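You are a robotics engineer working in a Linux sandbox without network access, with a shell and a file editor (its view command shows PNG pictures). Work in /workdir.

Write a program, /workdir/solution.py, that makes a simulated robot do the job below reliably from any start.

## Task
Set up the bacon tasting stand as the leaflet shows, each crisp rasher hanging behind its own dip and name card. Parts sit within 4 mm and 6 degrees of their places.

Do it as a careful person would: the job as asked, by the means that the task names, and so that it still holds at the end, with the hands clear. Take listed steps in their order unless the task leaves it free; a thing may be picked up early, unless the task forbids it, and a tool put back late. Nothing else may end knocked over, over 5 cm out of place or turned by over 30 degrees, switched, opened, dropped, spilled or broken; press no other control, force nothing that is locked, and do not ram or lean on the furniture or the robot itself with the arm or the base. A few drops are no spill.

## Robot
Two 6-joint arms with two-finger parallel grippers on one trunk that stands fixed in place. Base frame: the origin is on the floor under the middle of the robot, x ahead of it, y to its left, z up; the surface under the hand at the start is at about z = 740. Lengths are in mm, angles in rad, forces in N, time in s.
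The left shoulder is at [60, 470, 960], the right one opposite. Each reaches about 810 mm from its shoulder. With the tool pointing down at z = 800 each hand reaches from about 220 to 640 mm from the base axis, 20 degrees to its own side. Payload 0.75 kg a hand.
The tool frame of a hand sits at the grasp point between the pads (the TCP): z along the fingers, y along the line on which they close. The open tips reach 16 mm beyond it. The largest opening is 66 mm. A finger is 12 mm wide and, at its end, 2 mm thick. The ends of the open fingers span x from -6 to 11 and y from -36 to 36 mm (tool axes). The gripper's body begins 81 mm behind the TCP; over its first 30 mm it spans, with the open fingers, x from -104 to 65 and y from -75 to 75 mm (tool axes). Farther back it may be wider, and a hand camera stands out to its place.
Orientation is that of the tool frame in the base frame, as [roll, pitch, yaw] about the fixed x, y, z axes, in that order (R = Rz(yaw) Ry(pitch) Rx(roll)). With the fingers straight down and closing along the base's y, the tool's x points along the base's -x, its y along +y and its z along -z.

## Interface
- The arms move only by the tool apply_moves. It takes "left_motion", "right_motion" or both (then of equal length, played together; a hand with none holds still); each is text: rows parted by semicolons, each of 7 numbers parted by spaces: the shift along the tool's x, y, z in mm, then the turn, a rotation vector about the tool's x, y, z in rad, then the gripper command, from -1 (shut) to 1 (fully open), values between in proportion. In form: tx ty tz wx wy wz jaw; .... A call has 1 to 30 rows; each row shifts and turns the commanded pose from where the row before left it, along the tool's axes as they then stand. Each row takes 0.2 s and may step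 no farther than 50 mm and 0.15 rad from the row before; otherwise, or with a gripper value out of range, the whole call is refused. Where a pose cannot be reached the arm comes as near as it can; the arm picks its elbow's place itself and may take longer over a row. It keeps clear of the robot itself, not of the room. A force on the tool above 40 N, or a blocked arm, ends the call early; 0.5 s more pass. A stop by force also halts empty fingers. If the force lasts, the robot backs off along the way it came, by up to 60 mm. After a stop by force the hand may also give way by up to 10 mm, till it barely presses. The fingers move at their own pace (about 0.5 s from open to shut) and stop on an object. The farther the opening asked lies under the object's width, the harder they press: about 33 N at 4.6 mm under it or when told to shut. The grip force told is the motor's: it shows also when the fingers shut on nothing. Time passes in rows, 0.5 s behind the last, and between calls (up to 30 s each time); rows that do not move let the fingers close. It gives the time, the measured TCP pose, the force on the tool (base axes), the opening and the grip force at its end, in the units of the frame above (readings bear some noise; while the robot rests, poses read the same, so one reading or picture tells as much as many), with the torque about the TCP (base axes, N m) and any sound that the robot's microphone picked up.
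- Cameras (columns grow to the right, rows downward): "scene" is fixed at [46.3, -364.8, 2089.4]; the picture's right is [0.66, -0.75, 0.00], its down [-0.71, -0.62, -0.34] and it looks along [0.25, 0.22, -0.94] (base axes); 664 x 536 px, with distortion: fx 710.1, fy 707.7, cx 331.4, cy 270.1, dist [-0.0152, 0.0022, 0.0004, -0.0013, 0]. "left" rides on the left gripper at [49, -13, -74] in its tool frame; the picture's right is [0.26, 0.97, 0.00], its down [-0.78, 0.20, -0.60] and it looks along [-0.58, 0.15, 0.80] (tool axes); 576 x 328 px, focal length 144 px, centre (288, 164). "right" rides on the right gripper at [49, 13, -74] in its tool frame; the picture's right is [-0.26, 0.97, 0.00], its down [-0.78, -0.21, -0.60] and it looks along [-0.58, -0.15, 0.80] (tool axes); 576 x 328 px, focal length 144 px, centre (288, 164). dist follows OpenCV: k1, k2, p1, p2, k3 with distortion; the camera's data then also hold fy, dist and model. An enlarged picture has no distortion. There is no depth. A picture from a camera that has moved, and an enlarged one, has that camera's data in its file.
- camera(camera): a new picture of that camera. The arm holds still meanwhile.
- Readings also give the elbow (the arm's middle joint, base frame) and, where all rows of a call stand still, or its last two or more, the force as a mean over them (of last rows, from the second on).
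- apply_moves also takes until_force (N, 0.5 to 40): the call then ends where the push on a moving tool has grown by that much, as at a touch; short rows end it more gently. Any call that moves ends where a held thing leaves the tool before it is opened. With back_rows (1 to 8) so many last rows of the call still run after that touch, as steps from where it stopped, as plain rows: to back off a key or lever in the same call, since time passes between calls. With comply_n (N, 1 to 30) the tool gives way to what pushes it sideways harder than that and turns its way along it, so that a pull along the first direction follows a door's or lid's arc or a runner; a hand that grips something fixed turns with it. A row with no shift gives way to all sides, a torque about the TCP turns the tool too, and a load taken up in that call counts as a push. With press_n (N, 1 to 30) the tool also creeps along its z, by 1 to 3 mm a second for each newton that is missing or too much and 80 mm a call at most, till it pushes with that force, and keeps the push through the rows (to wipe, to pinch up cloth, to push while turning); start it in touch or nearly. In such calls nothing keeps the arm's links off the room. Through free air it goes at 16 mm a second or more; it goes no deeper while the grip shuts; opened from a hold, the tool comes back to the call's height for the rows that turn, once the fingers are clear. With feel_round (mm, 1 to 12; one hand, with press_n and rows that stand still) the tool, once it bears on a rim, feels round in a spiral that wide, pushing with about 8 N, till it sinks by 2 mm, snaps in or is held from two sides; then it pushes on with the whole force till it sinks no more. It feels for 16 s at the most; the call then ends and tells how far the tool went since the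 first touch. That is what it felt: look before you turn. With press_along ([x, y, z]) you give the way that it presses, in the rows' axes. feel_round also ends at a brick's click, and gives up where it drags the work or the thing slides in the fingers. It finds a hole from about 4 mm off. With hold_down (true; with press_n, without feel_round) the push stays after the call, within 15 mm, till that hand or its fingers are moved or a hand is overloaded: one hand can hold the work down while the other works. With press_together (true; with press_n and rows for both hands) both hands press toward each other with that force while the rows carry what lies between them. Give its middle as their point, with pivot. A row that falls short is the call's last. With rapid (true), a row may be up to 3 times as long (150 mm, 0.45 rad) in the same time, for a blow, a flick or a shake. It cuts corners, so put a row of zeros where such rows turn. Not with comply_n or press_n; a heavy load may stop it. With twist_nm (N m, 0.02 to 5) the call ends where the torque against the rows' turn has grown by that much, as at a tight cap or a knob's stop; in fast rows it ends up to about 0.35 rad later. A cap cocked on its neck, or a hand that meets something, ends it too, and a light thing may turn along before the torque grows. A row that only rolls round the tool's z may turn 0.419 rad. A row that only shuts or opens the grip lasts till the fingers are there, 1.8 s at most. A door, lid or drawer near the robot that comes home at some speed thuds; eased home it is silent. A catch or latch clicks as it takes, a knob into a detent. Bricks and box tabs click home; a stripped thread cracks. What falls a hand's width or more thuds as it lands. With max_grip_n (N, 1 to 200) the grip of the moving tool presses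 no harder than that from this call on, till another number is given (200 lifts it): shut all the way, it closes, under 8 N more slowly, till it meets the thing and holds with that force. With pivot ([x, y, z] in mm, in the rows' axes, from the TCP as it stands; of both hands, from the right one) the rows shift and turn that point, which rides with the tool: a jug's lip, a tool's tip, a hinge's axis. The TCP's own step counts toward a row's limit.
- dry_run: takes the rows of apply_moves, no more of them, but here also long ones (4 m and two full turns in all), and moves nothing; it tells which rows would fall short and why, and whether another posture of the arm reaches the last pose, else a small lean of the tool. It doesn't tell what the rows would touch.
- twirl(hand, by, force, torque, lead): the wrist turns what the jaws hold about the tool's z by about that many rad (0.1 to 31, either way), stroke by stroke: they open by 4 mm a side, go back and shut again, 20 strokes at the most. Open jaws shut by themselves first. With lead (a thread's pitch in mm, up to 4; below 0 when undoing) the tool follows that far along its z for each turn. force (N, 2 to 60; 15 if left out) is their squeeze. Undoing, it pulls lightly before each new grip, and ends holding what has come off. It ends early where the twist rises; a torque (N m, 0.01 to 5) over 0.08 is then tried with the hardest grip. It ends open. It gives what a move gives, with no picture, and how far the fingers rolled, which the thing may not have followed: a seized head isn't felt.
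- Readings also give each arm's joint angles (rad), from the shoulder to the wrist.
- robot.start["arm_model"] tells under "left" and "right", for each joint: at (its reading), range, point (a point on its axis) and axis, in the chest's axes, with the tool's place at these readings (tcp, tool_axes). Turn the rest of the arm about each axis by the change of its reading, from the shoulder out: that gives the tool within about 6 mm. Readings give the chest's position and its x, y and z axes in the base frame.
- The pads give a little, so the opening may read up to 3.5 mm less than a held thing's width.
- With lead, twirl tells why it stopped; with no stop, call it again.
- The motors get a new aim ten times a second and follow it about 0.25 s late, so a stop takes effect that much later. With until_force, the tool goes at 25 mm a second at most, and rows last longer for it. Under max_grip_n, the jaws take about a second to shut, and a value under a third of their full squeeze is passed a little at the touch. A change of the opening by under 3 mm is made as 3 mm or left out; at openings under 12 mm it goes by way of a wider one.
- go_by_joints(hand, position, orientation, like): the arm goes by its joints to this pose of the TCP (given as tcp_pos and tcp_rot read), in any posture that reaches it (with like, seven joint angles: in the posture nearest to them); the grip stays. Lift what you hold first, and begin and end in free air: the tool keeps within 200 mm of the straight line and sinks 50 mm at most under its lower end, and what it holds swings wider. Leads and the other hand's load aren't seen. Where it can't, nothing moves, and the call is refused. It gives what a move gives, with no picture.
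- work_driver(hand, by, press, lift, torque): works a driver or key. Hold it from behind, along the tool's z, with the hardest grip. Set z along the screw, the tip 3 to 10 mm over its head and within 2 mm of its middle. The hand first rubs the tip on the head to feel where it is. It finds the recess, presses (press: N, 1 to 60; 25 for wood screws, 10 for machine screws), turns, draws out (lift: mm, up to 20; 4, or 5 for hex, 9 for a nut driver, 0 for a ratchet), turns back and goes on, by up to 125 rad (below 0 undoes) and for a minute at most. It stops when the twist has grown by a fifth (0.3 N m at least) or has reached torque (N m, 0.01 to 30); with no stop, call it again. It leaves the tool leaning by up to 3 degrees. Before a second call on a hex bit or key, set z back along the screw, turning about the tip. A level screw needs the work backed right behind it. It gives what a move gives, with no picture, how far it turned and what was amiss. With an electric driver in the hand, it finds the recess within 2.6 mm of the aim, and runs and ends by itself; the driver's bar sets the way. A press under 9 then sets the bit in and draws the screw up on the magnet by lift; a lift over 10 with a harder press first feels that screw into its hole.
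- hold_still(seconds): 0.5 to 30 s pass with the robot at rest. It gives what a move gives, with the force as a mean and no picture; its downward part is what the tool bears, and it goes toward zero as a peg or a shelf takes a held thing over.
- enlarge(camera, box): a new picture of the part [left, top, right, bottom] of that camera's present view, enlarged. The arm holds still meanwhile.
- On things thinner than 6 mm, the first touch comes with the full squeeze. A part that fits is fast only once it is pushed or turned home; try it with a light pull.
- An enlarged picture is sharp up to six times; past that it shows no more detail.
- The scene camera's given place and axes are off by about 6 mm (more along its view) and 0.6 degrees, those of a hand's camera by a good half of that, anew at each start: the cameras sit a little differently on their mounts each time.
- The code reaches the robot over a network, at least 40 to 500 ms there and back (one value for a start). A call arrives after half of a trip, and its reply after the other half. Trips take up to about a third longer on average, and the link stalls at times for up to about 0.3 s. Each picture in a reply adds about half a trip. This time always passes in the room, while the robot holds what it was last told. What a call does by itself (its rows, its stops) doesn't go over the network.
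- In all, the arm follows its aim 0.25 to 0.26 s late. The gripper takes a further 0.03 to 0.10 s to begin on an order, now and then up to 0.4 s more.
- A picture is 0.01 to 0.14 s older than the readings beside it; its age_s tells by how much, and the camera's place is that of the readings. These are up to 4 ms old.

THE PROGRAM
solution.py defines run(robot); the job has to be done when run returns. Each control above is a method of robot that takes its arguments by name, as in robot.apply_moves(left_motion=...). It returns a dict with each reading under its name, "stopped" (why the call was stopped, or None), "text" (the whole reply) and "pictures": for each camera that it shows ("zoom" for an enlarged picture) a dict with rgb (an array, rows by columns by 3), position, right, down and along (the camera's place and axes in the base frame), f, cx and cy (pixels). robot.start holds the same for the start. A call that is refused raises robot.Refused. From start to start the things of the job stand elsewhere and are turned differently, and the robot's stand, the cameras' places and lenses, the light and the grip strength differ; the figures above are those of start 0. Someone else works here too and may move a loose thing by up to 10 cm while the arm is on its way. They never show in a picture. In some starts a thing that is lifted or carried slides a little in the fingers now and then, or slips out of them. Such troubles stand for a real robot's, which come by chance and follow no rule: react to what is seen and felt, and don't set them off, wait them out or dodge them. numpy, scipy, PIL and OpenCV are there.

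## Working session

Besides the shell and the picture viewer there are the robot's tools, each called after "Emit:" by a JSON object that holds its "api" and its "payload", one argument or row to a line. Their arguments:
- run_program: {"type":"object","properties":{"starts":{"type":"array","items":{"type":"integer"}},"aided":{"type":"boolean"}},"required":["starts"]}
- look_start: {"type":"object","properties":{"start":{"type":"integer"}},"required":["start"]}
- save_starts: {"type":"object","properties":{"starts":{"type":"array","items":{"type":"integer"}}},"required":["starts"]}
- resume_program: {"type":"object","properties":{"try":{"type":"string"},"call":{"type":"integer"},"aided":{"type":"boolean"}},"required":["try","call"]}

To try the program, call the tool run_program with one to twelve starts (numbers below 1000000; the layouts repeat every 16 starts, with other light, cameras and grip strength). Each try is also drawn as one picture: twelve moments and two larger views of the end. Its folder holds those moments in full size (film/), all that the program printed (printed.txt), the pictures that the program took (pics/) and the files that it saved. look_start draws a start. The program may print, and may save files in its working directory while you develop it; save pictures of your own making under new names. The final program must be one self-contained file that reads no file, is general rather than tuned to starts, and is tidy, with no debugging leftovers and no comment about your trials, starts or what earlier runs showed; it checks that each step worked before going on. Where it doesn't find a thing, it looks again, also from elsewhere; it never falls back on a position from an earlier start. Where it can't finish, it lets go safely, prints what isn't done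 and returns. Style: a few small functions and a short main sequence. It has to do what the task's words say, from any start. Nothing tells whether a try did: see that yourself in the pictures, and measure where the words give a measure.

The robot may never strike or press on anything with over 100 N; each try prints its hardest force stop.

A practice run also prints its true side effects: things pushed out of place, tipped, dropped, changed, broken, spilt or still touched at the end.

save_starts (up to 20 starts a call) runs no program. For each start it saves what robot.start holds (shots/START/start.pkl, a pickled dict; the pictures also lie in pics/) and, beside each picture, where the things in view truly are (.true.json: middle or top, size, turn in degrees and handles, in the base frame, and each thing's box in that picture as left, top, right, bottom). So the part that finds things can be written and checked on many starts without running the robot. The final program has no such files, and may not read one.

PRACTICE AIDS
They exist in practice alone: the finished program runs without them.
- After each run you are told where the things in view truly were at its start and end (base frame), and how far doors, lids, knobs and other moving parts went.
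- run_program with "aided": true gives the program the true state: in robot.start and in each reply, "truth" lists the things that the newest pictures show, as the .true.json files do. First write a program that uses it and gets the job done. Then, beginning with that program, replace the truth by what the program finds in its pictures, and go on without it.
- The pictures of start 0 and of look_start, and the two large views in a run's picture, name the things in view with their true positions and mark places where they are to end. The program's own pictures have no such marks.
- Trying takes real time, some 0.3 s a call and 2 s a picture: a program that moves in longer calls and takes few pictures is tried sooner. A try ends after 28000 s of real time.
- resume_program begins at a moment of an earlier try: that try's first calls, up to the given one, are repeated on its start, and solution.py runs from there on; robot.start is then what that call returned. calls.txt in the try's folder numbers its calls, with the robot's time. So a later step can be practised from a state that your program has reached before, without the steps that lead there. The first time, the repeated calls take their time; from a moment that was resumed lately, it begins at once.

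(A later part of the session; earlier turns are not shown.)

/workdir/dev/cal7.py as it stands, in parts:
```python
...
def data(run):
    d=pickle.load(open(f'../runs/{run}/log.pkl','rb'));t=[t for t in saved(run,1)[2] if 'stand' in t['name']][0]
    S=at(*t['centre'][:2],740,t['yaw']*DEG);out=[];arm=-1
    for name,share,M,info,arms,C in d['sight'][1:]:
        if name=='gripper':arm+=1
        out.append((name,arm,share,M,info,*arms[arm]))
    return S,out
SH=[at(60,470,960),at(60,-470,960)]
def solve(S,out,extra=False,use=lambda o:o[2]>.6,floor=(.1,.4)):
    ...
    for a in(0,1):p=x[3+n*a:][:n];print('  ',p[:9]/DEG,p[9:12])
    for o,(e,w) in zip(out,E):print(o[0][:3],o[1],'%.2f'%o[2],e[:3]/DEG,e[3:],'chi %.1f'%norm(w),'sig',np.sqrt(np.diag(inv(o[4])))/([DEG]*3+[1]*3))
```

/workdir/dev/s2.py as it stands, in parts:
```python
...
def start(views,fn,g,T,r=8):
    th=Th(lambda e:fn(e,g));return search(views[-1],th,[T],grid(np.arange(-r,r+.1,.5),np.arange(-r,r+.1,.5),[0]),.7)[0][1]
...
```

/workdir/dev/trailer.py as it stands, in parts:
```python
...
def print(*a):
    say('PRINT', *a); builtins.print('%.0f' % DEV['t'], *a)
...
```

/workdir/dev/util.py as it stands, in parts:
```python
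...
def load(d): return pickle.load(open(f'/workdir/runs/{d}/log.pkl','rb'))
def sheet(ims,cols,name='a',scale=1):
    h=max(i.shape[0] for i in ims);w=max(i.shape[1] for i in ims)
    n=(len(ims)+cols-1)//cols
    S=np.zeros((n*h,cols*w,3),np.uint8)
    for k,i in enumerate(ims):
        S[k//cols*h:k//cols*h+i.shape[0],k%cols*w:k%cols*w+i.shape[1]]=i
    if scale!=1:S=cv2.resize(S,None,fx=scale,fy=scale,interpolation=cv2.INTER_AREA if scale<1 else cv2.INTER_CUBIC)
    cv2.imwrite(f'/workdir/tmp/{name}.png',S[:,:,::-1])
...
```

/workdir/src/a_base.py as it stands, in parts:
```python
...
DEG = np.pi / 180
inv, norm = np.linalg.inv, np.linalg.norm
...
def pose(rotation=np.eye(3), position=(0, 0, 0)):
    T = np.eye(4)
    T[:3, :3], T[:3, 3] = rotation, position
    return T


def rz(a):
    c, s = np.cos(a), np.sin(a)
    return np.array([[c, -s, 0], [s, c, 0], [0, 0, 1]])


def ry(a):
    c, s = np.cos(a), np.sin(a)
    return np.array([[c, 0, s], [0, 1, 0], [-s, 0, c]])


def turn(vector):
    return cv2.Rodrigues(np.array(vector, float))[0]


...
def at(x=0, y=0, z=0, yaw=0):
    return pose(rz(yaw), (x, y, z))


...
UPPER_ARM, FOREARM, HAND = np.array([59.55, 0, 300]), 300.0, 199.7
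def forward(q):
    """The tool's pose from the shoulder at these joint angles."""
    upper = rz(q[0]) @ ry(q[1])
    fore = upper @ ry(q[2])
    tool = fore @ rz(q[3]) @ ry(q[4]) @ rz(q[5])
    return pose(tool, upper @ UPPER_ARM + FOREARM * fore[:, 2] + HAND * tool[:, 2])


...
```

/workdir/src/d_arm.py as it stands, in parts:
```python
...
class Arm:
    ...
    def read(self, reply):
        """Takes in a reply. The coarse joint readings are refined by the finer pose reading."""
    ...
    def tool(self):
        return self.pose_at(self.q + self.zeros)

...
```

```bash
cd /workdir/dev && cat > cal8.py <<'E'
import cal7
from cal7 import *
def torques(q):
    up=rz(q[0])@ry(q[1]);fo=up@ry(q[2]);T=forward(q);e=up@UPPER_ARM;w=e+FOREARM*fo[:,2];h=w+110*T[:3,2];ax=up[:,1]
    g=np.array([0,0,-1.]);t=lambda p,o,a:np.cross(p-o,g)@a
    a5=(fo@rz(q[3]))[:,1]
    return np.array([0,t(e/2,0,ax)*1+t((e+w)/2,0,ax)*1+t(h,0,ax)*1.2,t((e+w)/2,e,ax)+t(h,e,ax)*1.2,t(h,w,fo[:,2])*1.2,t(h,w,a5)*1.2,0])/np.array([1,1000,600,130,130,1])
MODELS={'plain':([],lambda a,q,p:SH[a]@forward(q)),
 'tilt':([.005]*2,lambda a,q,p:SH[a]@pose(turn([*p,0]))@forward(q)),
 'shift':([3]*3,lambda a,q,p:SH[a]@at(*p)@forward(q)),
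 'z':([3],lambda a,q,p:SH[a]@at(0,0,p[0])@forward(q)),
 'grav':([.01]*4,lambda a,q,p:SH[a]@forward(q+torques(q)*np.r_[0,p,0])),
 'gain':([.01]*6,lambda a,q,p:SH[a]@forward(q+(q-[0,.4,1.5,0,1,0])*p)),
 'sign':([.005]*2,lambda a,q,p:SH[a]@forward(q+np.tanh(torques(q)*10)*np.r_[0,0,0,p,0]))}
for name,(extra,f) in MODELS.items():
    cal7.model=f;msg=''
    for k in(0,5,1,10,8,3):
        S,out=data('020_start%d'%k)
        if name=='plain':
            x,E,c,n=solve(S,out);globals()['bad%d'%k]=[i for i,(e,w) in enumerate(E) if norm(w)>7];print(k,globals()['bad%d'%k],[round(out[i][2],2) for i in globals()['bad%d'%k]])
        out=[o for i,o in enumerate(out) if i not in globals()['bad%d'%k]]
        x,E,c,n=solve(S,out,extra)
        msg+='\n  %d cost %.0f gauge %.1f %s'%(k,c,x[0]/DEG,x[1:3])+'  '+str(np.r_[x[15:3+n],x[15+n:]]/(DEG if extra and extra[0]<1 else 1))
    print(name,msg)
E
python cal8.py
```

```text
0 [] []
5 [0, 6, 16] [np.float64(0.62), np.float64(0.54), np.float64(0.71)]
1 [] []
10 [0] [np.float64(0.49)]
8 [0] [np.float64(0.75)]
3 [4] [np.float64(0.73)]
plain 
  0 cost 61 gauge 0.9 [-1.11  8.56]  []
  5 cost 39 gauge -0.8 [ 5.04 -4.24]  []
  1 cost 110 gauge 0.3 [-0.05 -4.88]  []
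  10 cost 86 gauge 0.2 [0.95 0.63]  []
  8 cost 66 gauge -1.1 [-6.04 -0.25]  []
  3 cost 81 gauge -0.3 [-1.01  3.27]  []
tilt 
  0 cost 34 gauge 0.9 [-1.14  7.86]  [-0.14  0.43 -0.25  0.48]
  5 cost 36 gauge -0.8 [ 5.21 -4.06]  [-0.13 -0.23  0.03  0.12]
  1 cost 72 gauge 0.4 [-0.88 -4.59]  [ 0.17  0.37 -0.07 -0.84]
  10 cost 49 gauge 0.1 [2.07 0.55]  [-0.1  -0.46 -0.4  -0.27]
  8 cost 36 gauge -1.0 [-4.99 -0.  ]  [-0.11  0.67  0.   -0.04]
  3 cost 46 gauge -0.3 [-1.22  4.04]  [ 0.13 -0.58 -0.01 -0.33]
shift 
  0 cost 46 gauge 0.8 [-0.66  7.4 ]  [ 0.6   1.32 -2.37 -0.89 -1.37 -2.23]
  5 cost 36 gauge -0.7 [ 4.31 -4.34]  [-0.61  0.57  0.64  0.78 -0.39 -1.19]
  1 cost 89 gauge 0.2 [ 0.09 -3.25]  [ 0.16 -2.67 -2.6  -0.03  2.65  0.78]
  10 cost 79 gauge 0.2 [1.36 1.62]  [ 0.25 -1.3   1.88 -0.31  1.35  0.21]
  8 cost 48 gauge -0.9 [-5.04  0.77]  [-0.77  3.2   3.35  0.75 -2.92  0.07]
  3 cost 74 gauge -0.3 [-0.95  4.08]  [-0.14 -1.44  0.51 -0.03  1.41 -0.71]
z 
  0 cost 51 gauge 0.9 [-1.08  8.63]  [-2.38 -2.14]
  5 cost 37 gauge -0.8 [ 4.99 -4.23]  [ 0.65 -1.23]
  1 cost 105 gauge 0.3 [-0.18 -4.82]  [-2.34  0.9 ]
  10 cost 84 gauge 0.2 [1.05 0.75]  [ 1.73 -0.35]
  8 cost 66 gauge -1.1 [-6.1  -0.26]  [0.52 0.34]
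  3 cost 81 gauge -0.3 [-0.97  3.24]  [-0.18 -0.51]
grav 
  0 cost 51 gauge 0.9 [-1.01  8.24]  [ 0.02 -0.17  0.09  0.03 -0.05  0.17  0.35 -0.08]
  5 cost 34 gauge -0.7 [ 4.84 -4.21]  [ 0.01  0.1  -0.18 -0.1  -0.01 -0.38  0.03 -0.01]
  1 cost 92 gauge 0.3 [ 0.87 -4.1 ]  [-0.28  0.54  0.18  0.    0.01  0.26 -0.28 -0.29]
  10 cost 79 gauge 0.3 [0.5  1.45]  [ 0.01 -0.05 -0.25 -0.09 -0.18  0.21  0.02 -0.18]
  8 cost 61 gauge -1.1 [-5.56  0.24]  [ 0.26  0.27  0.14 -0.05  0.12 -0.15 -0.04  0.02]
  3 cost 75 gauge -0.3 [-1.32  4.08]  [-0.13  0.16 -0.1  -0.22 -0.21  0.03 -0.16 -0.09]
gain 
  0 cost 50 gauge 0.9 [-1.72  8.06]  [ 0.09  0.16  0.1   0.08  0.11  0.12  0.07 -0.    0.04 -0.17  0.05 -0.01]
  5 cost 34 gauge -0.7 [ 4.74 -4.35]  [ 0.03  0.11  0.09  0.15  0.09  0.06  0.01  0.09  0.13 -0.07  0.18 -0.03]
  1 cost 92 gauge 0.3 [ 0.49 -3.9 ]  [-0.06 -0.25 -0.02 -0.01  0.03  0.05 -0.16  0.15  0.15  0.2   0.09  0.08]
  10 cost 74 gauge 0.3 [1.3  2.04]  [-0.15  0.13  0.19  0.23  0.08  0.03  0.14  0.05  0.18 -0.03  0.29  0.03]
  8 cost 50 gauge -1.0 [-3.97  0.69]  [ 0.17  0.1  -0.18 -0.15  0.15  0.02  0.01  0.08  0.03 -0.02  0.12 -0.03]
  3 cost 70 gauge -0.4 [-0.84  5.17]  [-0.28 -0.09  0.14  0.03  0.31 -0.06 -0.11 -0.16  0.03  0.1   0.03  0.  ]
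sign 
  0 cost 52 gauge 0.9 [-0.86  8.24]  [ 0.   -0.03  0.14 -0.01]
  5 cost 35 gauge -0.8 [ 5.11 -4.37]  [-0.07 -0.03  0.04 -0.04]
  1 cost 97 gauge 0.3 [-0.19 -4.46]  [ 0.1   0.08 -0.13 -0.08]
  10 cost 80 gauge 0.2 [0.95 0.79]  [-0.09 -0.03  0.01 -0.04]
  8 cost 65 gauge -1.1 [-5.94 -0.22]  [-0.02 -0.04 -0.01 -0.02]
  3 cost 77 gauge -0.3 [-1.41  3.31]  [-0.02 -0.09 -0.05 -0.02]
```

```bash
cd /workdir/dev && cat > cal9.py <<'E'
import cal7
from cal7 import *
src=open('cal8.py').read();exec(src[src.index('def torques'):src.index('MODELS')])
def fw(q,roll=0,L=(0,0,0,0)):
    upper = rz(q[0]) @ ry(q[1])@rz(roll);fore = upper @ ry(q[2]);tool = fore @ rz(q[3]) @ ry(q[4]) @ rz(q[5])
    return pose(tool, upper @ (UPPER_ARM+[L[0],0,L[1]]) + (FOREARM+L[2]) * fore[:, 2] + (HAND+L[3]) * tool[:, 2])
B=lambda a,p:SH[a]@pose(turn([*p[:2],0]))
t=[.007]*2
MODELS={'tilt':(t,lambda a,q,p:B(a,p)@forward(q)),
 'roll only':([.007],lambda a,q,p:SH[a]@fw(q,p[0])),
 'roll':(t+[.007],lambda a,q,p:B(a,p)@fw(q,p[2])),
 'shift':(t+[2]*3,lambda a,q,p:B(a,p)@at(*p[2:])@forward(q)),
 'len':(t+[1.5]*4,lambda a,q,p:B(a,p)@fw(q,0,p[2:])),
 'grav':(t+[.005]*4,lambda a,q,p:B(a,p)@forward(q+torques(q)*np.r_[0,p[2:],0])),
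 'gain':(t+[.005]*6,lambda a,q,p:B(a,p)@forward(q+(q-[0,.4,1.5,0,1,0])*p[2:])),
 'sign':(t+[.003]*2,lambda a,q,p:B(a,p)@forward(q+np.tanh(torques(q)*10)*np.r_[0,0,0,p[2:],0]))}
bad={0:[],5:[0,6,16],1:[],10:[0],8:[0],3:[4]}
for name,(extra,f) in MODELS.items():
    cal7.model=f;msg=''
    for k in bad:
        S,out=data('020_start%d'%k)
        out=[o for i,o in enumerate(out) if i not in bad[k]]
        x,E,c,n=solve(S,out,extra)
        sc=np.where(np.array(extra)<1,DEG,1)
        msg+='\n  %d cost %.0f gauge %.1f %s'%(k,c,x[0]/DEG,x[1:3])+'  '+str(x[15:3+n]/sc)+str(x[15+n:]/sc)
        if name=='tilt' and k==1:
            for o,(e,w) in zip(out,E):print(o[0][:3],o[1],'%.2f'%o[2],e[:3]/DEG,e[3:],'chi %.1f'%norm(w),o[5])
    print(name,msg)
E
python cal9.py; python - <<'E'
import pickle
for k in (0,1,3,5,8,10):
    s=pickle.load(open(f'/workdir/shots/{k}/start.pkl','rb'));print(k,s['chest position'],s['chest axes'])
E
```

```text
gri 0 0.93 [ 0.75 -0.36  0.43] [ 0.47  0.49 -1.25] chi 3.1 [ 1.58 -0.19  1.74 -0.02  1.61  0.01]
sta 0 0.73 [0.41 0.15 0.39] [-0.38 -1.12 -1.13] chi 5.6 [-1.14 -0.26  2.2   0.52  0.6  -0.62]
sta 0 0.80 [ 0.1   0.07 -0.  ] [0.58 0.28 0.11] chi 1.6 [-0.34  0.22  2.06 -1.2   0.71  2.44]
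sta 0 0.89 [-0.05 -0.02  0.26] [-0.58  0.14  0.65] chi 2.9 [-0.51  0.97  0.59 -0.07  1.76  0.83]
sta 0 0.75 [-0.11  0.07  0.22] [0.69 0.28 0.  ] chi 2.3 [-1.65  0.01  2.32  1.15  0.76 -2.65]
sta 0 0.73 [-0.01 -0.01  0.11] [-0.12 -0.02  0.28] chi 1.2 [-1.38  0.96  0.62  0.42  1.37 -1.08]
sta 0 0.72 [0.11 0.05 0.06] [ 0.34 -0.6  -0.35] chi 2.1 [-0.65 -0.23  2.32 -0.01  0.52  1.18]
sta 0 0.75 [ 0.07 -0.01  0.05] [0.58 0.86 0.02] chi 2.4 [-1.02  0.61  1.44 -0.38  0.43  0.21]
sta 0 0.86 [ 0.01 -0.03  0.04] [ 0.73  0.31 -0.8 ] chi 2.1 [-0.3   0.52  1.47 -0.92  1.23  1.26]
gri 1 0.91 [-1.82 -0.42 -1.04] [-0.56 -1.8  -1.25] chi 5.5 [-1.59 -0.18  1.75  0.02  1.61 -0.02]
sta 1 0.91 [-0.01 -0.09 -0.07] [ 0.54  0.17 -0.13] chi 1.6 [ 0.58 -0.1   1.92 -0.13  0.9  -1.17]
sta 1 0.77 [ 0.02  0.03 -0.08] [-0.26  0.18 -0.37] chi 1.3 [ 0.99 -0.1   2.45 -1.1   0.61  2.17]
sta 1 0.93 [ 0.01 -0.03 -0.12] [-0.45  0.21  0.06] chi 1.6 [0.46 0.85 0.77 0.23 1.4  1.09]
sta 1 0.70 [ 0.33 -0.06 -0.03] [-0.92 -0.33 -0.01] chi 3.3 [ 0.24 -0.08  2.52  1.28  0.63 -2.71]
sta 1 0.85 [-0.17  0.05 -0.09] [-0.54 -0.07  0.31] chi 1.9 [ 0.23  0.75  0.72  0.51  1.89 -0.7 ]
sta 1 0.86 [ 0.37 -0.07 -0.08] [-0.   -0.49 -0.23] chi 3.0 [ 0.52 -0.23  2.3   0.13  0.49  0.54]
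sta 1 0.79 [ 0.06 -0.   -0.14] [-0.16 -0.42  0.28] chi 1.6 [ 1.28  0.35  1.41 -0.36  1.63  0.19]
sta 1 0.73 [-0.1   0.04 -0.17] [-0.15  0.74 -0.74] chi 2.9 [ 0.44  0.72  1.04  0.66  0.8  -1.49]
tilt 
  0 cost 33 gauge 0.9 [-1.12  7.83]  [-0.15  0.44][-0.27  0.52]
  5 cost 35 gauge -0.8 [ 5.23 -4.06]  [-0.15 -0.25][0.02 0.13]
  1 cost 71 gauge 0.4 [-0.93 -4.58]  [0.19 0.4 ][-0.06 -0.87]
  10 cost 48 gauge 0.1 [2.11 0.55]  [-0.11 -0.47][-0.41 -0.28]
  8 cost 35 gauge -1.0 [-4.96 -0.  ]  [-0.1   0.68][ 0.   -0.05]
  3 cost 45 gauge -0.3 [-1.24  4.06]  [ 0.13 -0.6 ][-0.   -0.35]
roll only 
  0 cost 58 gauge 0.9 [-0.98  8.38]  [-0.05][-0.2]
  5 cost 38 gauge -0.8 [ 5.08 -4.29]  [0.01][-0.1]
  1 cost 110 gauge 0.3 [-0.06 -4.88]  [-0.05][0.02]
  10 cost 85 gauge 0.2 [0.92 0.64]  [-0.1][-0.03]
  8 cost 65 gauge -1.1 [-6.13 -0.26]  [-0.08][-0.16]
  3 cost 80 gauge -0.3 [-0.98  3.19]  [0.06][-0.06]
roll 
  0 cost 31 gauge 0.9 [-1.06  7.75]  [-0.14  0.44 -0.03][-0.24  0.48 -0.14]
  5 cost 34 gauge -0.8 [ 5.3  -4.12]  [-0.16 -0.25  0.01][-0.    0.17 -0.13]
  1 cost 69 gauge 0.4 [-1.15 -4.46]  [ 0.18  0.4  -0.05][-0.05 -0.9   0.16]
  10 cost 47 gauge 0.1 [2.18 0.48]  [-0.12 -0.48  0.01][-0.41 -0.32  0.1 ]
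  8 cost 34 gauge -1.0 [-5.01  0.01]  [-0.11  0.68  0.01][-0.   -0.01 -0.15]
  3 cost 43 gauge -0.3 [-1.19  4.02]  [ 0.09 -0.62  0.12][ 0.   -0.35 -0.07]
shift 
  0 cost 25 gauge 0.9 [-1.02  6.98]  [-0.24  0.38  0.3   1.29 -1.09][-0.18  0.36 -0.41 -1.32 -1.34]
  5 cost 33 gauge -0.7 [ 4.82 -4.32]  [-0.18 -0.28 -0.3   0.74 -0.22][ 0.09  0.02  0.37 -0.65 -1.19]
  1 cost 48 gauge 0.3 [-0.77 -3.09]  [ 0.22  0.44  0.12 -2.78 -1.22][-0.11 -0.88 -0.08  2.74 -1.25]
  10 cost 39 gauge 0.1 [2.21 1.5 ]  [-0.05 -0.49  0.08 -1.61 -0.57][-0.45 -0.31 -0.12  1.67 -0.56]
  8 cost 23 gauge -1.0 [-4.53  0.84]  [-0.18  0.55 -0.34  2.43  1.67][ 0.06 -0.09  0.32 -2.31 -0.08]
  3 cost 33 gauge -0.4 [-1.03  4.77]  [ 0.16 -0.64 -0.09 -1.41 -1.47][-0.03 -0.37 -0.02  1.39 -1.52]
len 
  0 cost 30 gauge 0.9 [-1.06  7.42]  [-0.13  0.45 -0.02  0.14 -0.4   0.65][-0.26  0.51 -0.13 -0.58 -0.24  0.29]
  5 cost 31 gauge -0.7 [ 5.01 -4.21]  [-0.12 -0.23  0.06  0.25 -0.49 -0.35][ 0.08  0.06 -0.14 -1.03  0.12  0.39]
  1 cost 54 gauge 0.4 [-1.49 -2.37]  [0.16 0.36 0.09 0.51 1.02 1.82][-0.03 -0.95  0.3   0.96  1.42  2.08]
  10 cost 37 gauge 0.2 [1.6  2.45]  [-0.1  -0.49  0.27  0.95  0.56  0.56][-0.36 -0.42  0.13  0.68  1.35  1.49]
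  8 cost 30 gauge -1.1 [-4.88  0.85]  [-0.05  0.68  0.05  0.65 -1.24 -0.81][ 0.   -0.   -0.17 -0.49 -0.66 -0.01]
  3 cost 32 gauge -0.3 [-1.26  5.59]  [ 0.06 -0.63  0.07  0.4   0.87  1.59][ 0.04 -0.43  0.09 -0.    1.26  1.28]
grav 
  0 cost 30 gauge 0.9 [-1.28  7.68]  [-0.08  0.5   0.04  0.01 -0.08 -0.05][-0.19  0.37 -0.02  0.07  0.14 -0.1 ]
  5 cost 33 gauge -0.7 [ 5.04 -4.13]  [-0.07 -0.18  0.02  0.02 -0.09 -0.04][ 0.06  0.07  0.   -0.18  0.07 -0.04]
  1 cost 62 gauge 0.4 [-0.36 -3.86]  [ 0.11  0.34 -0.24  0.46  0.07 -0.05][-0.1  -0.83 -0.1   0.18 -0.05 -0.1 ]
  10 cost 45 gauge 0.2 [1.95 1.24]  [-0.15 -0.52 -0.05 -0.07  0.02  0.11][-0.4  -0.34 -0.13 -0.1  -0.02 -0.  ]
  8 cost 32 gauge -1.0 [-4.86  0.52]  [ 0.01  0.74  0.05  0.02 -0.17 -0.09][-0.05  0.05  0.1  -0.1  -0.08 -0.03]
  3 cost 39 gauge -0.3 [-1.27  4.61]  [ 0.17 -0.64 -0.06  0.16 -0.01  0.1 ][ 0.05 -0.4  -0.21  0.05  0.03 -0.08]
gain 
  0 cost 28 gauge 1.0 [-1.86  7.41]  [-0.17  0.43  0.1   0.11  0.05  0.1   0.08  0.11][-0.27  0.48 -0.01  0.04  0.06 -0.03  0.08 -0.02]
  5 cost 32 gauge -0.7 [ 5.   -4.34]  [-0.13 -0.23  0.04  0.08  0.05  0.08  0.05  0.06][ 0.08  0.04  0.02  0.05  0.05 -0.1   0.1  -0.02]
  1 cost 59 gauge 0.4 [-0.86 -3.25]  [ 0.16  0.36 -0.09 -0.19  0.01  0.03  0.02  0.01][-0.08 -0.88 -0.04  0.02  0.14  0.09  0.04  0.08]
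  10 cost 40 gauge 0.2 [2.1  1.77]  [-0.   -0.45 -0.08  0.08  0.12  0.08 -0.06  0.01][-0.45 -0.31 -0.05  0.    0.12  0.01  0.07 -0.01]
  8 cost 29 gauge -1.0 [-4.62  0.74]  [-0.12  0.63  0.14  0.14  0.04  0.02  0.04  0.02][-0.04  0.11 -0.    0.08  0.01 -0.01  0.11 -0.04]
  3 cost 37 gauge -0.3 [-1.16  5.1 ]  [ 0.18 -0.61 -0.11 -0.02  0.08  0.01  0.01 -0.01][ 0.   -0.37 -0.07 -0.16  0.02 -0.01  0.06 -0.01]
sign 
  0 cost 31 gauge 0.9 [-1.09  7.76]  [-0.09  0.47 -0.03 -0.02][-0.19  0.38  0.06 -0.03]
  5 cost 32 gauge -0.8 [ 5.22 -4.14]  [-0.09 -0.2  -0.04 -0.01][ 0.08  0.07  0.05 -0.03]
  1 cost 68 gauge 0.4 [-0.74 -4.47]  [0.07 0.31 0.06 0.06][-0.17 -0.72 -0.06 -0.03]
  10 cost 47 gauge 0.1 [2.23 0.57]  [-0.12 -0.51 -0.01  0.04][-0.43 -0.27 -0.01 -0.  ]
  8 cost 34 gauge -1.0 [-4.81  0.11]  [-0.02  0.73 -0.06 -0.03][-0.04  0.   -0.02 -0.02]
  3 cost 44 gauge -0.3 [-1.05  4.05]  [ 0.15 -0.63 -0.    0.04][ 0.06 -0.42  0.04 -0.01]
0 [0.1, 0.1, 960.1] [[1.0, 0.0004, 0.0], [-0.0004, 1.0, 0.0], [0.0, 0.0, 1.0]]
1 [-0.1, -0.1, 959.9] [[1.0, 0.0004, 0.0], [-0.0004, 1.0, 0.0], [0.0, 0.0, 1.0]]
3 [-0.1, 0.1, 960.0] [[1.0, 0.0004, 0.0], [-0.0004, 1.0, 0.0], [0.0, 0.0, 1.0]]
5 [-0.1, 0.0, 959.9] [[1.0, 0.0, 0.0], [0.0, 1.0, 0.0], [0.0, 0.0, 1.0]]
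8 [0.1, -0.2, 959.9] [[1.0, 0.0, 0.0], [0.0, 1.0, 0.0], [0.0, 0.0, 1.0]]
10 [-0.0, 0.0, 960.0] [[1.0, 0.0, 0.0], [0.0, 1.0, 0.0], [0.0, 0.0, 1.0]]
```

```bash
cd /workdir/dev && python - <<'E'
from lib import *
ims=[cv2.imread(f'../runs/020_start{k}/v{n:03d}_cal.jpg')[:,:,::-1] for k,n in((1,3),(1,12),(5,3),(8,3))]
sheet(ims,2)
E
```

```text
(no output)
```

View /workdir/tmp/a.png

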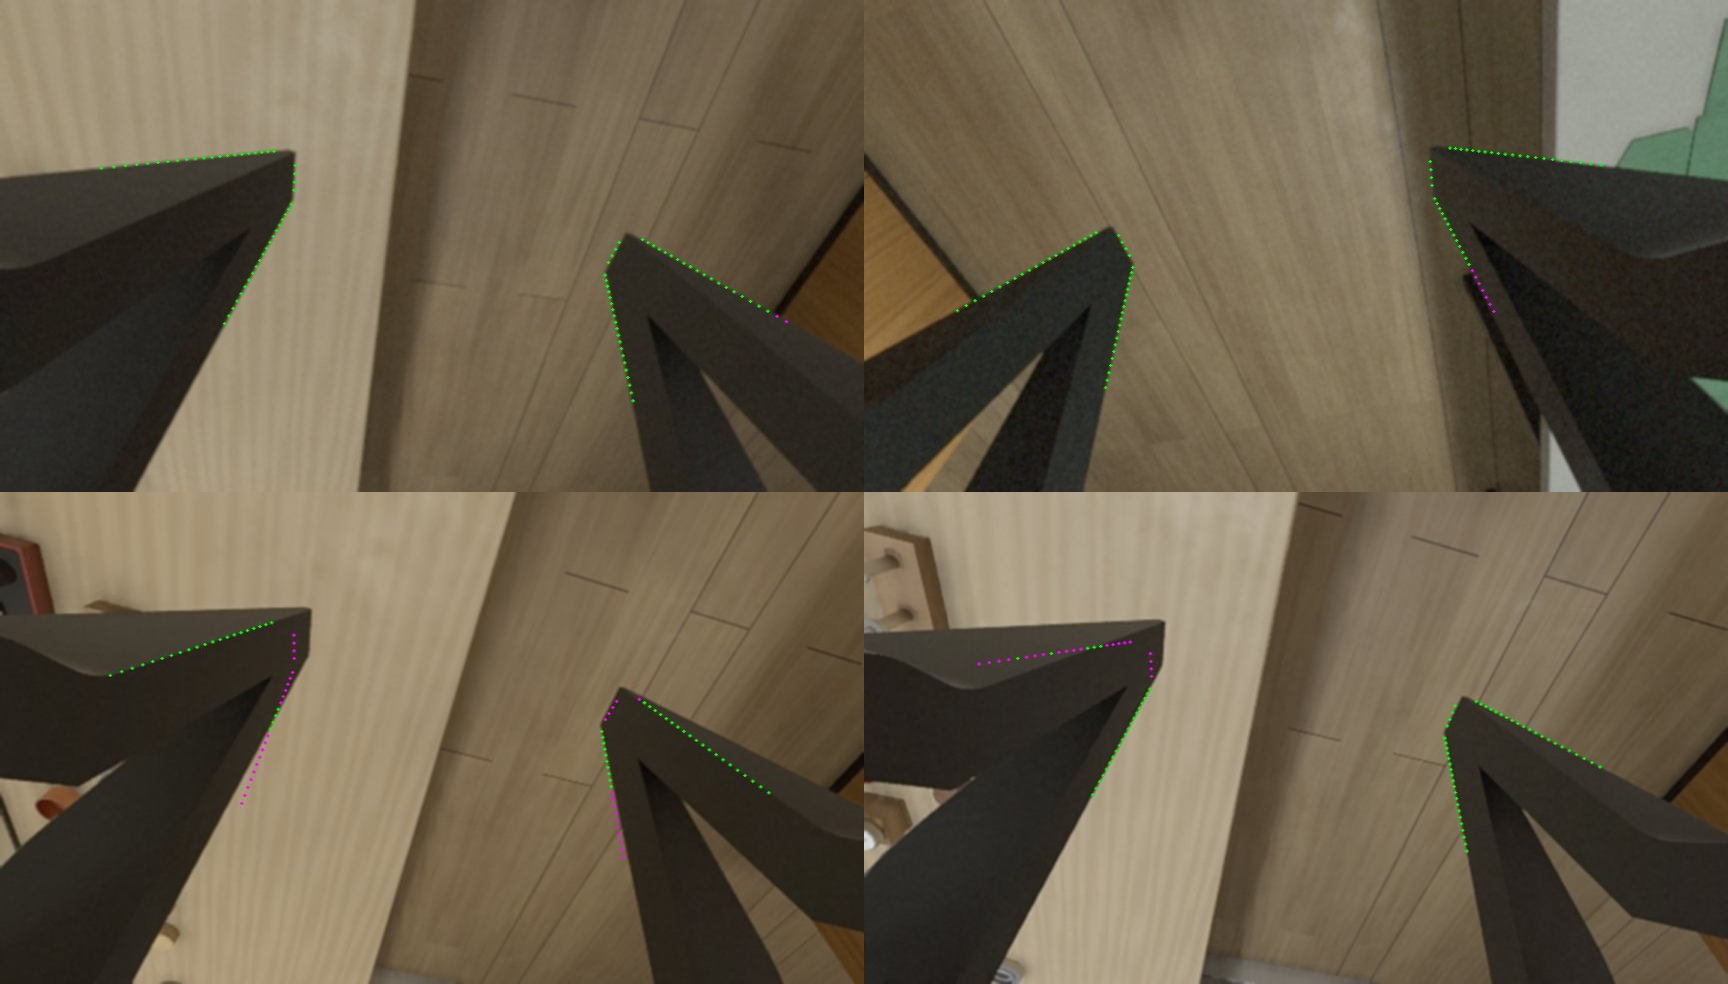

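```bash
cd /workdir/dev && python - <<'E'
s=open('cal9.py').read()
a=s.index('MODELS=');b=s.index('bad=')
s=s[:a]+'''t=t+[2.5]*3
Bs=lambda a,p:B(a,p)@at(*p[2:5])
MODELS={'shift':(t,lambda a,q,p:Bs(a,p)@forward(q)),
'off':(t+[1.5]*3,lambda a,q,p:Bs(a,p)@forward(q)@at(*p[5:])),
'len':(t+[1.5]*4,lambda a,q,p:Bs(a,p)@fw(q,0,p[5:])),
'gain':(t+[.005]*6,lambda a,q,p:Bs(a,p)@forward(q+(q-[0,.4,1.5,0,1,0])*p[5:])),
'grav':(t+[.005]*4,lambda a,q,p:Bs(a,p)@forward(q+torques(q)*np.r_[0,p[5:],0])),
}
'''+s[b:].replace("name=='tilt'","name=='shift'")
open('cal10.py','w').write(s)
E
python cal10.py
```

```text
gri 0 0.93 [ 0.72 -0.35  0.39] [-0.04 -0.02 -0.41] chi 1.9 [ 1.58 -0.19  1.74 -0.02  1.61  0.01]
sta 0 0.73 [0.36 0.08 0.22] [-0.02 -1.21 -0.58] chi 4.3 [-1.14 -0.26  2.2   0.52  0.6  -0.62]
sta 0 0.80 [-0.03  0.06 -0.07] [0.05 0.17 0.16] chi 1.1 [-0.34  0.22  2.06 -1.2   0.71  2.44]
sta 0 0.89 [-0.01 -0.    0.15] [-0.82  0.06  0.23] chi 2.0 [-0.51  0.97  0.59 -0.07  1.76  0.83]
sta 0 0.75 [-0.2   0.04  0.02] [0.16 0.33 0.12] chi 1.8 [-1.65  0.01  2.32  1.15  0.76 -2.65]
sta 0 0.73 [-0.   -0.05 -0.05] [-0.51 -0.03  0.02] chi 1.4 [-1.38  0.96  0.62  0.42  1.37 -1.08]
sta 0 0.72 [ 0.1  -0.04 -0.06] [ 0.03 -0.28  0.26] chi 1.3 [-0.65 -0.23  2.32 -0.01  0.52  1.18]
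sta 0 0.75 [ 0.   -0.03 -0.04] [0.41 0.34 0.16] chi 1.3 [-1.02  0.61  1.44 -0.38  0.43  0.21]
sta 0 0.86 [-0.11 -0.01 -0.03] [ 0.63  0.21 -0.46] chi 1.7 [-0.3   0.52  1.47 -0.92  1.23  1.26]
gri 1 0.91 [-1.75 -0.44 -1.  ] [-0.68 -1.38 -0.78] chi 4.6 [-1.59 -0.18  1.75  0.02  1.61 -0.02]
sta 1 0.91 [-0.05  0.02  0.05] [0.41 0.27 0.18] chi 1.3 [ 0.58 -0.1   1.92 -0.13  0.9  -1.17]
sta 1 0.77 [-0.11  0.06  0.03] [-0.08  0.27 -0.15] chi 1.1 [ 0.99 -0.1   2.45 -1.1   0.61  2.17]
sta 1 0.93 [-0.12 -0.08 -0.04] [-0.33  0.11 -0.41] chi 1.3 [0.46 0.85 0.77 0.23 1.4  1.09]
sta 1 0.70 [ 0.17 -0.01  0.01] [-0.07 -0.31  0.01] chi 1.5 [ 0.24 -0.08  2.52  1.28  0.63 -2.71]
sta 1 0.85 [-0.24  0.01 -0.02] [-0.34 -0.26 -0.05] chi 1.2 [ 0.23  0.75  0.72  0.51  1.89 -0.7 ]
sta 1 0.86 [ 0.26 -0.05 -0.01] [0.15 0.   0.2 ] chi 1.8 [ 0.52 -0.23  2.3   0.13  0.49  0.54]
sta 1 0.79 [0.13 0.02 0.01] [ 0.3  -0.61  0.27] chi 1.8 [ 1.28  0.35  1.41 -0.36  1.63  0.19]
sta 1 0.73 [-0.23  0.13 -0.11] [-0.57 -0.04 -1.02] chi 2.2 [ 0.44  0.72  1.04  0.66  0.8  -1.49]
shift 
  0 cost 24 gauge 0.9 [-0.87  6.88]  [-0.25  0.37  0.46  1.33 -1.15][-0.18  0.35 -0.63 -1.36 -1.4 ]
  5 cost 33 gauge -0.7 [ 4.65 -4.27]  [-0.19 -0.28 -0.45  0.79 -0.24][ 0.1   0.02  0.56 -0.65 -1.25]
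  1 cost 47 gauge 0.3 [-0.72 -3.04]  [ 0.22  0.44  0.19 -2.85 -1.29][-0.11 -0.88 -0.11  2.8  -1.31]
  10 cost 39 gauge 0.1 [2.24 1.51]  [-0.05 -0.49  0.12 -1.64 -0.61][-0.45 -0.31 -0.18  1.72 -0.58]
  8 cost 23 gauge -0.9 [-4.37  0.78]  [-0.18  0.54 -0.51  2.56  1.89][ 0.06 -0.09  0.48 -2.4  -0.1 ]
  3 cost 32 gauge -0.4 [-1.03  4.77]  [ 0.16 -0.65 -0.13 -1.44 -1.55][-0.03 -0.37 -0.03  1.42 -1.57]
off 
  0 cost 23 gauge 0.9 [-0.95  6.87]  [-0.23  0.39  0.46  1.36 -0.73  0.41 -0.18  0.56][-0.19  0.37 -0.64 -1.4  -1.21 -0.07  0.03  0.44]
  5 cost 28 gauge -0.7 [ 4.76 -4.47]  [-0.19 -0.28 -0.46  0.81 -0.25 -0.4   0.08 -0.36][ 0.06  0.04  0.57 -0.67 -0.56  1.43  0.48  0.79]
  1 cost 40 gauge 0.3 [-0.74 -2.91]  [ 0.25  0.45  0.17 -2.87 -0.81  0.27  0.49  0.71][-0.15 -0.79 -0.09  2.82 -0.34  1.03  1.06  1.27]
  10 cost 36 gauge 0.1 [2.24 1.61]  [-0.05 -0.49  0.12 -1.71 -0.61 -0.53  0.2   0.51][-0.47 -0.29 -0.18  1.78  0.26  0.42  0.02  1.28]
  8 cost 22 gauge -0.9 [-4.33  0.76]  [-0.18  0.54 -0.51  2.59  1.86 -0.09  0.19 -0.68][ 0.05 -0.07  0.48 -2.43  0.37  0.15  0.38  0.6 ]
  3 cost 22 gauge -0.4 [-1.01  4.87]  [ 0.16 -0.62 -0.13 -1.58 -0.47  1.91 -0.06  0.97][-0.06 -0.33 -0.02  1.56 -1.11  1.38  0.35  0.39]
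len 
  0 cost 23 gauge 0.8 [-0.46  7.08]  [-0.27  0.37  0.44  1.63 -0.84  0.05  0.4   0.46  0.8 ][-0.18  0.36 -0.62 -1.65 -1.06 -0.05 -0.24  0.12  0.35]
  5 cost 31 gauge -0.7 [ 4.74 -4.17]  [-0.16 -0.27 -0.45  0.66 -0.34  0.09  0.35 -0.19 -0.34][ 0.11  0.01  0.56 -0.52 -0.62 -0.11 -0.86  0.12  0.34]
  1 cost 44 gauge 0.4 [-1.4  -2.69]  [ 0.24  0.45  0.21 -2.6  -1.07  0.01  0.24 -0.22  0.67][-0.11 -0.86 -0.14  2.52 -0.68  0.19  0.6   0.41  1.51]
  10 cost 34 gauge 0.2 [1.47 2.34]  [-0.03 -0.47  0.15 -1.26 -0.74  0.23  0.83 -0.29  0.51][-0.41 -0.36 -0.22  1.29  0.66  0.07  0.46  0.96  1.65]
  8 cost 22 gauge -1.0 [-4.69  0.68]  [-0.17  0.56 -0.52  2.59  1.63  0.09  0.65  0.09 -0.66][ 0.06 -0.08  0.49 -2.41  0.31 -0.08 -0.15 -0.04  0.47]
  3 cost 30 gauge -0.3 [-1.32  5.26]  [ 0.12 -0.63 -0.12 -1.06 -0.93  0.04  0.36  0.06  1.12][ 0.   -0.41 -0.04  1.04 -0.88  0.06 -0.1   0.71  0.71]
gain 
  0 cost 21 gauge 0.9 [-1.08  6.83]  [-0.24  0.38  0.47  1.31 -0.8   0.03  0.06  0.07  0.06  0.07  0.05][-0.22  0.32 -0.64 -1.35 -1.97 -0.06  0.01  0.03 -0.04  0.08 -0.06]
  5 cost 28 gauge -0.7 [ 4.97 -4.48]  [-0.16 -0.24 -0.46  0.61  0.53  0.02  0.04  0.06  0.08  0.03  0.06][ 0.07  0.01  0.58 -0.47 -2.49  0.03  0.1   0.06 -0.09  0.18 -0.07]
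  1 cost 44 gauge 0.3 [-0.16 -3.49]  [ 0.24  0.43  0.17 -3.07 -1.42  0.02 -0.06 -0.02 -0.    0.06  0.01][-0.16 -0.79 -0.09  3.04 -1.74  0.06  0.19  0.08  0.05  0.08  0.04]
  10 cost 35 gauge 0.1 [2.17 1.79]  [ 0.05 -0.41  0.13 -1.54 -0.08 -0.03  0.14  0.11  0.09 -0.01  0.02][-0.48 -0.27 -0.18  1.62 -0.7   0.04  0.08  0.12  0.    0.13 -0.01]
  8 cost 21 gauge -0.9 [-4.26  0.68]  [-0.18  0.55 -0.49  2.38  1.64  0.06  0.07  0.07  0.    0.04  0.01][-0.01  0.03  0.46 -2.22 -0.51 -0.08  0.04  0.04  0.01  0.08 -0.04]
  3 cost 32 gauge -0.4 [-1.28  4.78]  [ 0.19 -0.62 -0.13 -1.52 -1.79 -0.    0.04  0.02  0.02  0.04 -0.01][-0.02 -0.4  -0.04  1.49 -1.64  0.02 -0.02  0.03 -0.01  0.06 -0.01]
grav 
  0 cost 22 gauge 0.9 [-0.92  6.94]  [-0.19  0.41  0.46  1.27 -1.35 -0.01 -0.03 -0.08 -0.05][-0.13  0.23 -0.64 -1.31 -1.43 -0.04  0.01  0.11 -0.1 ]
  5 cost 31 gauge -0.7 [ 4.7  -4.32]  [-0.12 -0.22 -0.45  0.69 -0.38 -0.01  0.04 -0.07 -0.03][ 0.08  0.02  0.56 -0.55 -1.48  0.02 -0.19  0.01 -0.09]
  1 cost 44 gauge 0.3 [ 0.01 -3.33]  [ 0.24  0.46  0.16 -3.01 -1.   -0.07  0.33  0.01 -0.09][-0.25 -0.65 -0.08  3.   -1.96  0.13  0.02 -0.16 -0.14]
  10 cost 37 gauge 0.1 [1.97 1.56]  [ 0.03 -0.44  0.13 -1.83 -0.96  0.05 -0.07 -0.09 -0.01][-0.51 -0.26 -0.19  1.9  -0.74 -0.02 -0.11 -0.09 -0.08]
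  8 cost 22 gauge -0.9 [-4.4   0.96]  [-0.14  0.59 -0.51  2.48  1.59 -0.02 -0.07 -0.09 -0.02][ 0.02 -0.04  0.49 -2.32 -0.29  0.05 -0.09 -0.06 -0.03]
  3 cost 31 gauge -0.3 [-1.33  4.7 ]  [ 0.19 -0.63 -0.12 -1.57 -1.79  0.06  0.12 -0.01 -0.05][-0.05 -0.36 -0.04  1.54 -1.66 -0.05 -0.02 -0.04 -0.13]
```

```bash
cd /workdir && awk '/TAKE the .* card/{f=1} f' runs/020_start10/dev.txt | cut -c1-150 | grep -v "^      the" | sed -n 1,75p
```

```text
 505.4 #243 TAKE the herb card left tilt 35 lean 0 slope 0.0 cost 1.7 at [456.3 182.  752. ] on the card holder cpu 63
 532.8 #250      fit the card holder 0.80 [ 2.3 -0.2 -0.2] [ 0.1 -0.5 -0. ]
 532.8 #250      fit the card holder 0.55 [0.9 2.8 1.2] [-0.6 -0.6  0.2]
 532.8 #250      fit the herb card 0.55 [1.5 0.9 0.1] [ 0.9 -0.5 -1. ]
 532.8 #250      fit the herb card 0.48 [-0.1 -3.3 -0.1] [-3.   0.1  4.1]
 532.8 #250   inspect the herb card v042_inspect_herb_card est-true [ 0.7  1.6 -0.3] yaw -0.1 tilt 0 off [-376.1   43.5   -9.4] lean 0.4
 534.9 #251        move z 829 miss [ 0.3 -0.5  0.8] [0.1 0.  0.1] strain -0.56
 536.9 #252        move z 797 miss [ 0.9 -0.8  1.3] [ 0.1 -0.2 -0.2] strain -0.51
 538.5 #253        move z 797 miss [ 0.7 -1.5  0.7] [-0.2  0.1  0.1] strain -0.51
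 540.1 #254        move z 797 miss [ 0.7 -0.5  0.3] [ 0.  -0.3 -0.1] strain -0.51
 544.0 #256        move z 821 miss [ 1.  -0.1  1.5] [-0.1 -0.5 -0.1] strain -0.54
 544.0 #257      fit the herb card 0.75 [-0.3 -0.9 -1.2] [-0.   1.  -0.5]
 544.0 #257   hold gap 1.1 est-true [0.1 2.2 0.6] yaw 0.1 tilt 1 v043_hold_herb_card
 544.0 #257 PUT the herb card left tilt 35 lean 0 slope 0.0 cost 1.5 at [418.8 -31.6 761.4] on the stand
 548.8 #260      fit the herb card 0.61 [ 5.  -0.1 -3.5] [ 3.1 -1.9 -2.6]
 548.8 #260   hold gap 1.1 est-true [-0.2  7.8  1.6] yaw 1.0 tilt 1 
 548.8 #260      fit the stand 0.78 [-1.1  0.7  1.3] [-0.2 -0.   0.6]
 548.8 #260      fit the stand 0.78 [1.1 0.6 1.3] [-0.2 -0.   0.6]
 548.8 #260   aim est-true [1.1 1.4 0.7] yaw 0.4 tilt 0 v044_aim_herb_card
 551.0 #261        move z 820 miss [ 3.1  0.  -2.7] [ 0.1 -0.1  0.1] strain -0.35
 552.8 #262        move z 820 miss [ 1.6 -0.5  0.6] [-0.2 -0.1  0.2] strain -0.35
 554.4 #263        move z 820 miss [-0.1  0.9  0.7] [ 0.3 -0.1 -0.2] strain -0.35
 555.9 #264        move z 820 miss [-0.2  0.9  0.5] [ 0.2  0.  -0.1] strain -0.35
 557.5 #265        move z 820 miss [0.9 0.6 0.7] [ 0.1 -0.2  0. ] strain -0.35
 559.7 #266        move z 810 miss [ 1.7 -3.3 10. ] [-0.8 -0.3  0.2] strain -0.34
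 559.7 #266   insert False
 561.5 #267        move z 831 miss [-0.2  0.2  0.1] [-0.   0.   0.1] strain -0.37
 561.5 #269      fit the herb card 0.62 [-4.1  1.   3.1] [-1.9 -8.1  2.1]
 561.5 #269   hold gap 1.1 est-true [0.8 2.1 1.4] yaw -1.0 tilt 4 
 561.5 #269      fit the stand 0.87 [ 0.5 -0.2 -0.2] [-0.1  0.   0.1]
 561.5 #269   aim est-true [0.9 1.  0.3] yaw 0.4 tilt 0 v045_aim_herb_card
 563.7 #270        move z 822 miss [-1.8  2.1 -0.7] [ 0.4  0.4 -0.3] strain -0.36
 565.4 #271        move z 822 miss [-0.6 -2.   0.8] [-0.2  0.1 -0. ] strain -0.36
 567.0 #272        move z 822 miss [-1.3 -0.2 -1.1] [ 0.2  0.2 -0.2] strain -0.36
 568.6 #273        move z 822 miss [-0.5 -1.  -0.5] [-0.1  0.2  0.1] strain -0.36
 570.1 #274        move z 822 miss [-1.6  1.5 -1.2] [ 0.3  0.1 -0.3] strain -0.36
 572.3 #275        move z 812 miss [ 0.4 -0.7  3. ] [-0.2  0.   0. ] strain -0.34
 572.3 #275   insert True
 574.1 #276        move z 808 miss [ 0.2 -1.7  5.9] [-0.4 -0.2 -0.1] strain -0.34
 577.8 #278        move z 841 miss [-0.8  1.5 -2.5] [ 0.1  0.2 -0. ] strain -0.39
 579.4 #281      fit the stand 0.76 [-0.2  0.1  0.6] [-0.2 -0.1 -0.1]
 579.4 #281      fit the stand 0.68 [-1.4 -2.4  1.9] [-0.7 -0.3 -0.1]
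 579.4 #281      fit the herb card 0.50 [-3.  -1.2 -0.8] [ 0.  -0.2 -1.2]
 579.4 #281      fit the herb card 0.46 [-0.1  1.8 -0.5] [1.9 0.4 1.3]
 579.4 #281   inspect the herb card v046_inspect_herb_card est-true [1.  3.3 0.1] yaw -0.8 tilt 5 off [-163.    -1.2   -0.8] lean 0.2
 579.4 #281 TAKE the herb card right tilt 0 lean 0 slope 0.0 cost 0.7 at [418.  -27.8 762.1] on the stand cpu 64
 608.6 #288      fit the stand 0.81 [ 2.6 -0.9 -0.9] [ 0.   0.2 -0. ]
 608.6 #288      fit the herb card 0.54 [-1.   0.  -1.2] [0.1 2.4 1.6]
 608.6 #288      fit the herb card 0.46 [0.9 0.8 0. ] [-0.4 -1.4 -0.6]
 608.6 #288   inspect the herb card v047_inspect_herb_card est-true [ 0.1  0.6 -2.2] yaw 0.7 tilt 5 off [-164.    -1.1   -2.2] lean 2.2
 610.8 #289        move z 840 miss [1.3 2.6 0.7] [ 0.2 -0.6 -0.1] strain -0.26
 612.8 #290        move z 807 miss [-1.  -2.6  0.1] [-0.6  0.3 -0. ] strain -0.22
 614.4 #291        move z 807 miss [ 0.4 -1.   0.9] [-0.2  0.  -0. ] strain -0.22
 616.0 #292        move z 807 miss [ 0.2 -1.1  1.3] [-0.3  0.  -0. ] strain -0.22
 617.7 #293        move z 807 miss [1.2 0.2 0.7] [-0.  -0.1  0. ] strain -0.22
 619.4 #294        move z 807 miss [ 0.2 -0.5 -1.8] [-0.1 -0.1  0. ] strain -0.22
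 623.4 #296        move z 831 miss [ 1.1 -0.1 -0.6] [ 0.2 -0.2 -0.3] strain -0.25
 623.4 #297      fit the herb card 0.70 [-1.2  3.3  4.3] [-0.1  1.7  0.7]
 623.4 #297   hold gap 1.1 est-true [-3.7  1.4 -8. ] yaw -0.2 tilt 0 v048_hold_herb_card
 623.4 #297 PUT the herb card right tilt 0 lean 0 slope 0.0 cost 0.5 at [ 424.9 -193.3  761.3] on the stand
 626.5 #300      fit the herb card 0.65 [-0.5  0.7 -1. ] [-2.6 -3.   0.1]
 626.5 #300   hold gap 1.1 est-true [-5.1  2.1 -6.6] yaw -0.9 tilt 2 
 626.5 #300      fit the stand 0.88 [-0.1 -0.2 -0.7] [0.1 0.4 0.1]
 626.5 #300   aim est-true [-0.4 -1.3 -0. ] yaw 0.4 tilt 0 v049_aim_herb_card
 628.9 #301        move z 825 miss [ 1.2 -0.6 -0.9] [ 0.2  0.1 -0.1] strain -0.64
 630.5 #302        move z 825 miss [1.1 0.8 1.8] [ 0.3 -0.1 -0.2] strain -0.64
 632.1 #303        move z 825 miss [-0.1  0.1 -1.3] [ 0.   0.1 -0.1] strain -0.64
 634.1 #304        move z 815 miss [-0.2  0.2  0.4] [-0.   0.1  0. ] strain -0.62
 634.1 #304   insert True
 635.7 #305        move z 811 miss [ 0.4  0.6 -0.2] [0.1 0.1 0. ] strain -0.62
 639.3 #307        move z 841 miss [-0.9 -1.7  1.2] [-0.2 -0.   0.2] strain -0.67
 640.9 #310      fit the stand 0.69 [-0.1 -0.3 -0.7] [-0.1  0.2 -0.1]
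 640.9 #310      fit the stand 0.69 [-1.   2.  -0.7] [-0.1  0.2 -1.1]
 640.9 #310      fit the herb card 0.27 [-0.6 -2.2  1. ] [-1.8  3.6  0. ]
 640.9 #310      fit the herb card 0.30 [-0.5  1.4 -0.2] [ 0.1 -3.3  1.3]
```

```bash
cd /workdir/dev && python - <<'E'
from lib import *
import glob
ims=[cv2.imread(glob.glob(f'../runs/020_start10/v{n:03d}_*.jpg')[0])[:,:,::-1] for n in (42,44,49)]
sheet(ims,1)
ims=[cv2.imread(glob.glob(f'../runs/020_start10/v{n:03d}_*.jpg')[0])[:,:,::-1] for n in (46,47,50)]
sheet(ims,1,'b')
E
```

```text
(no output)
```

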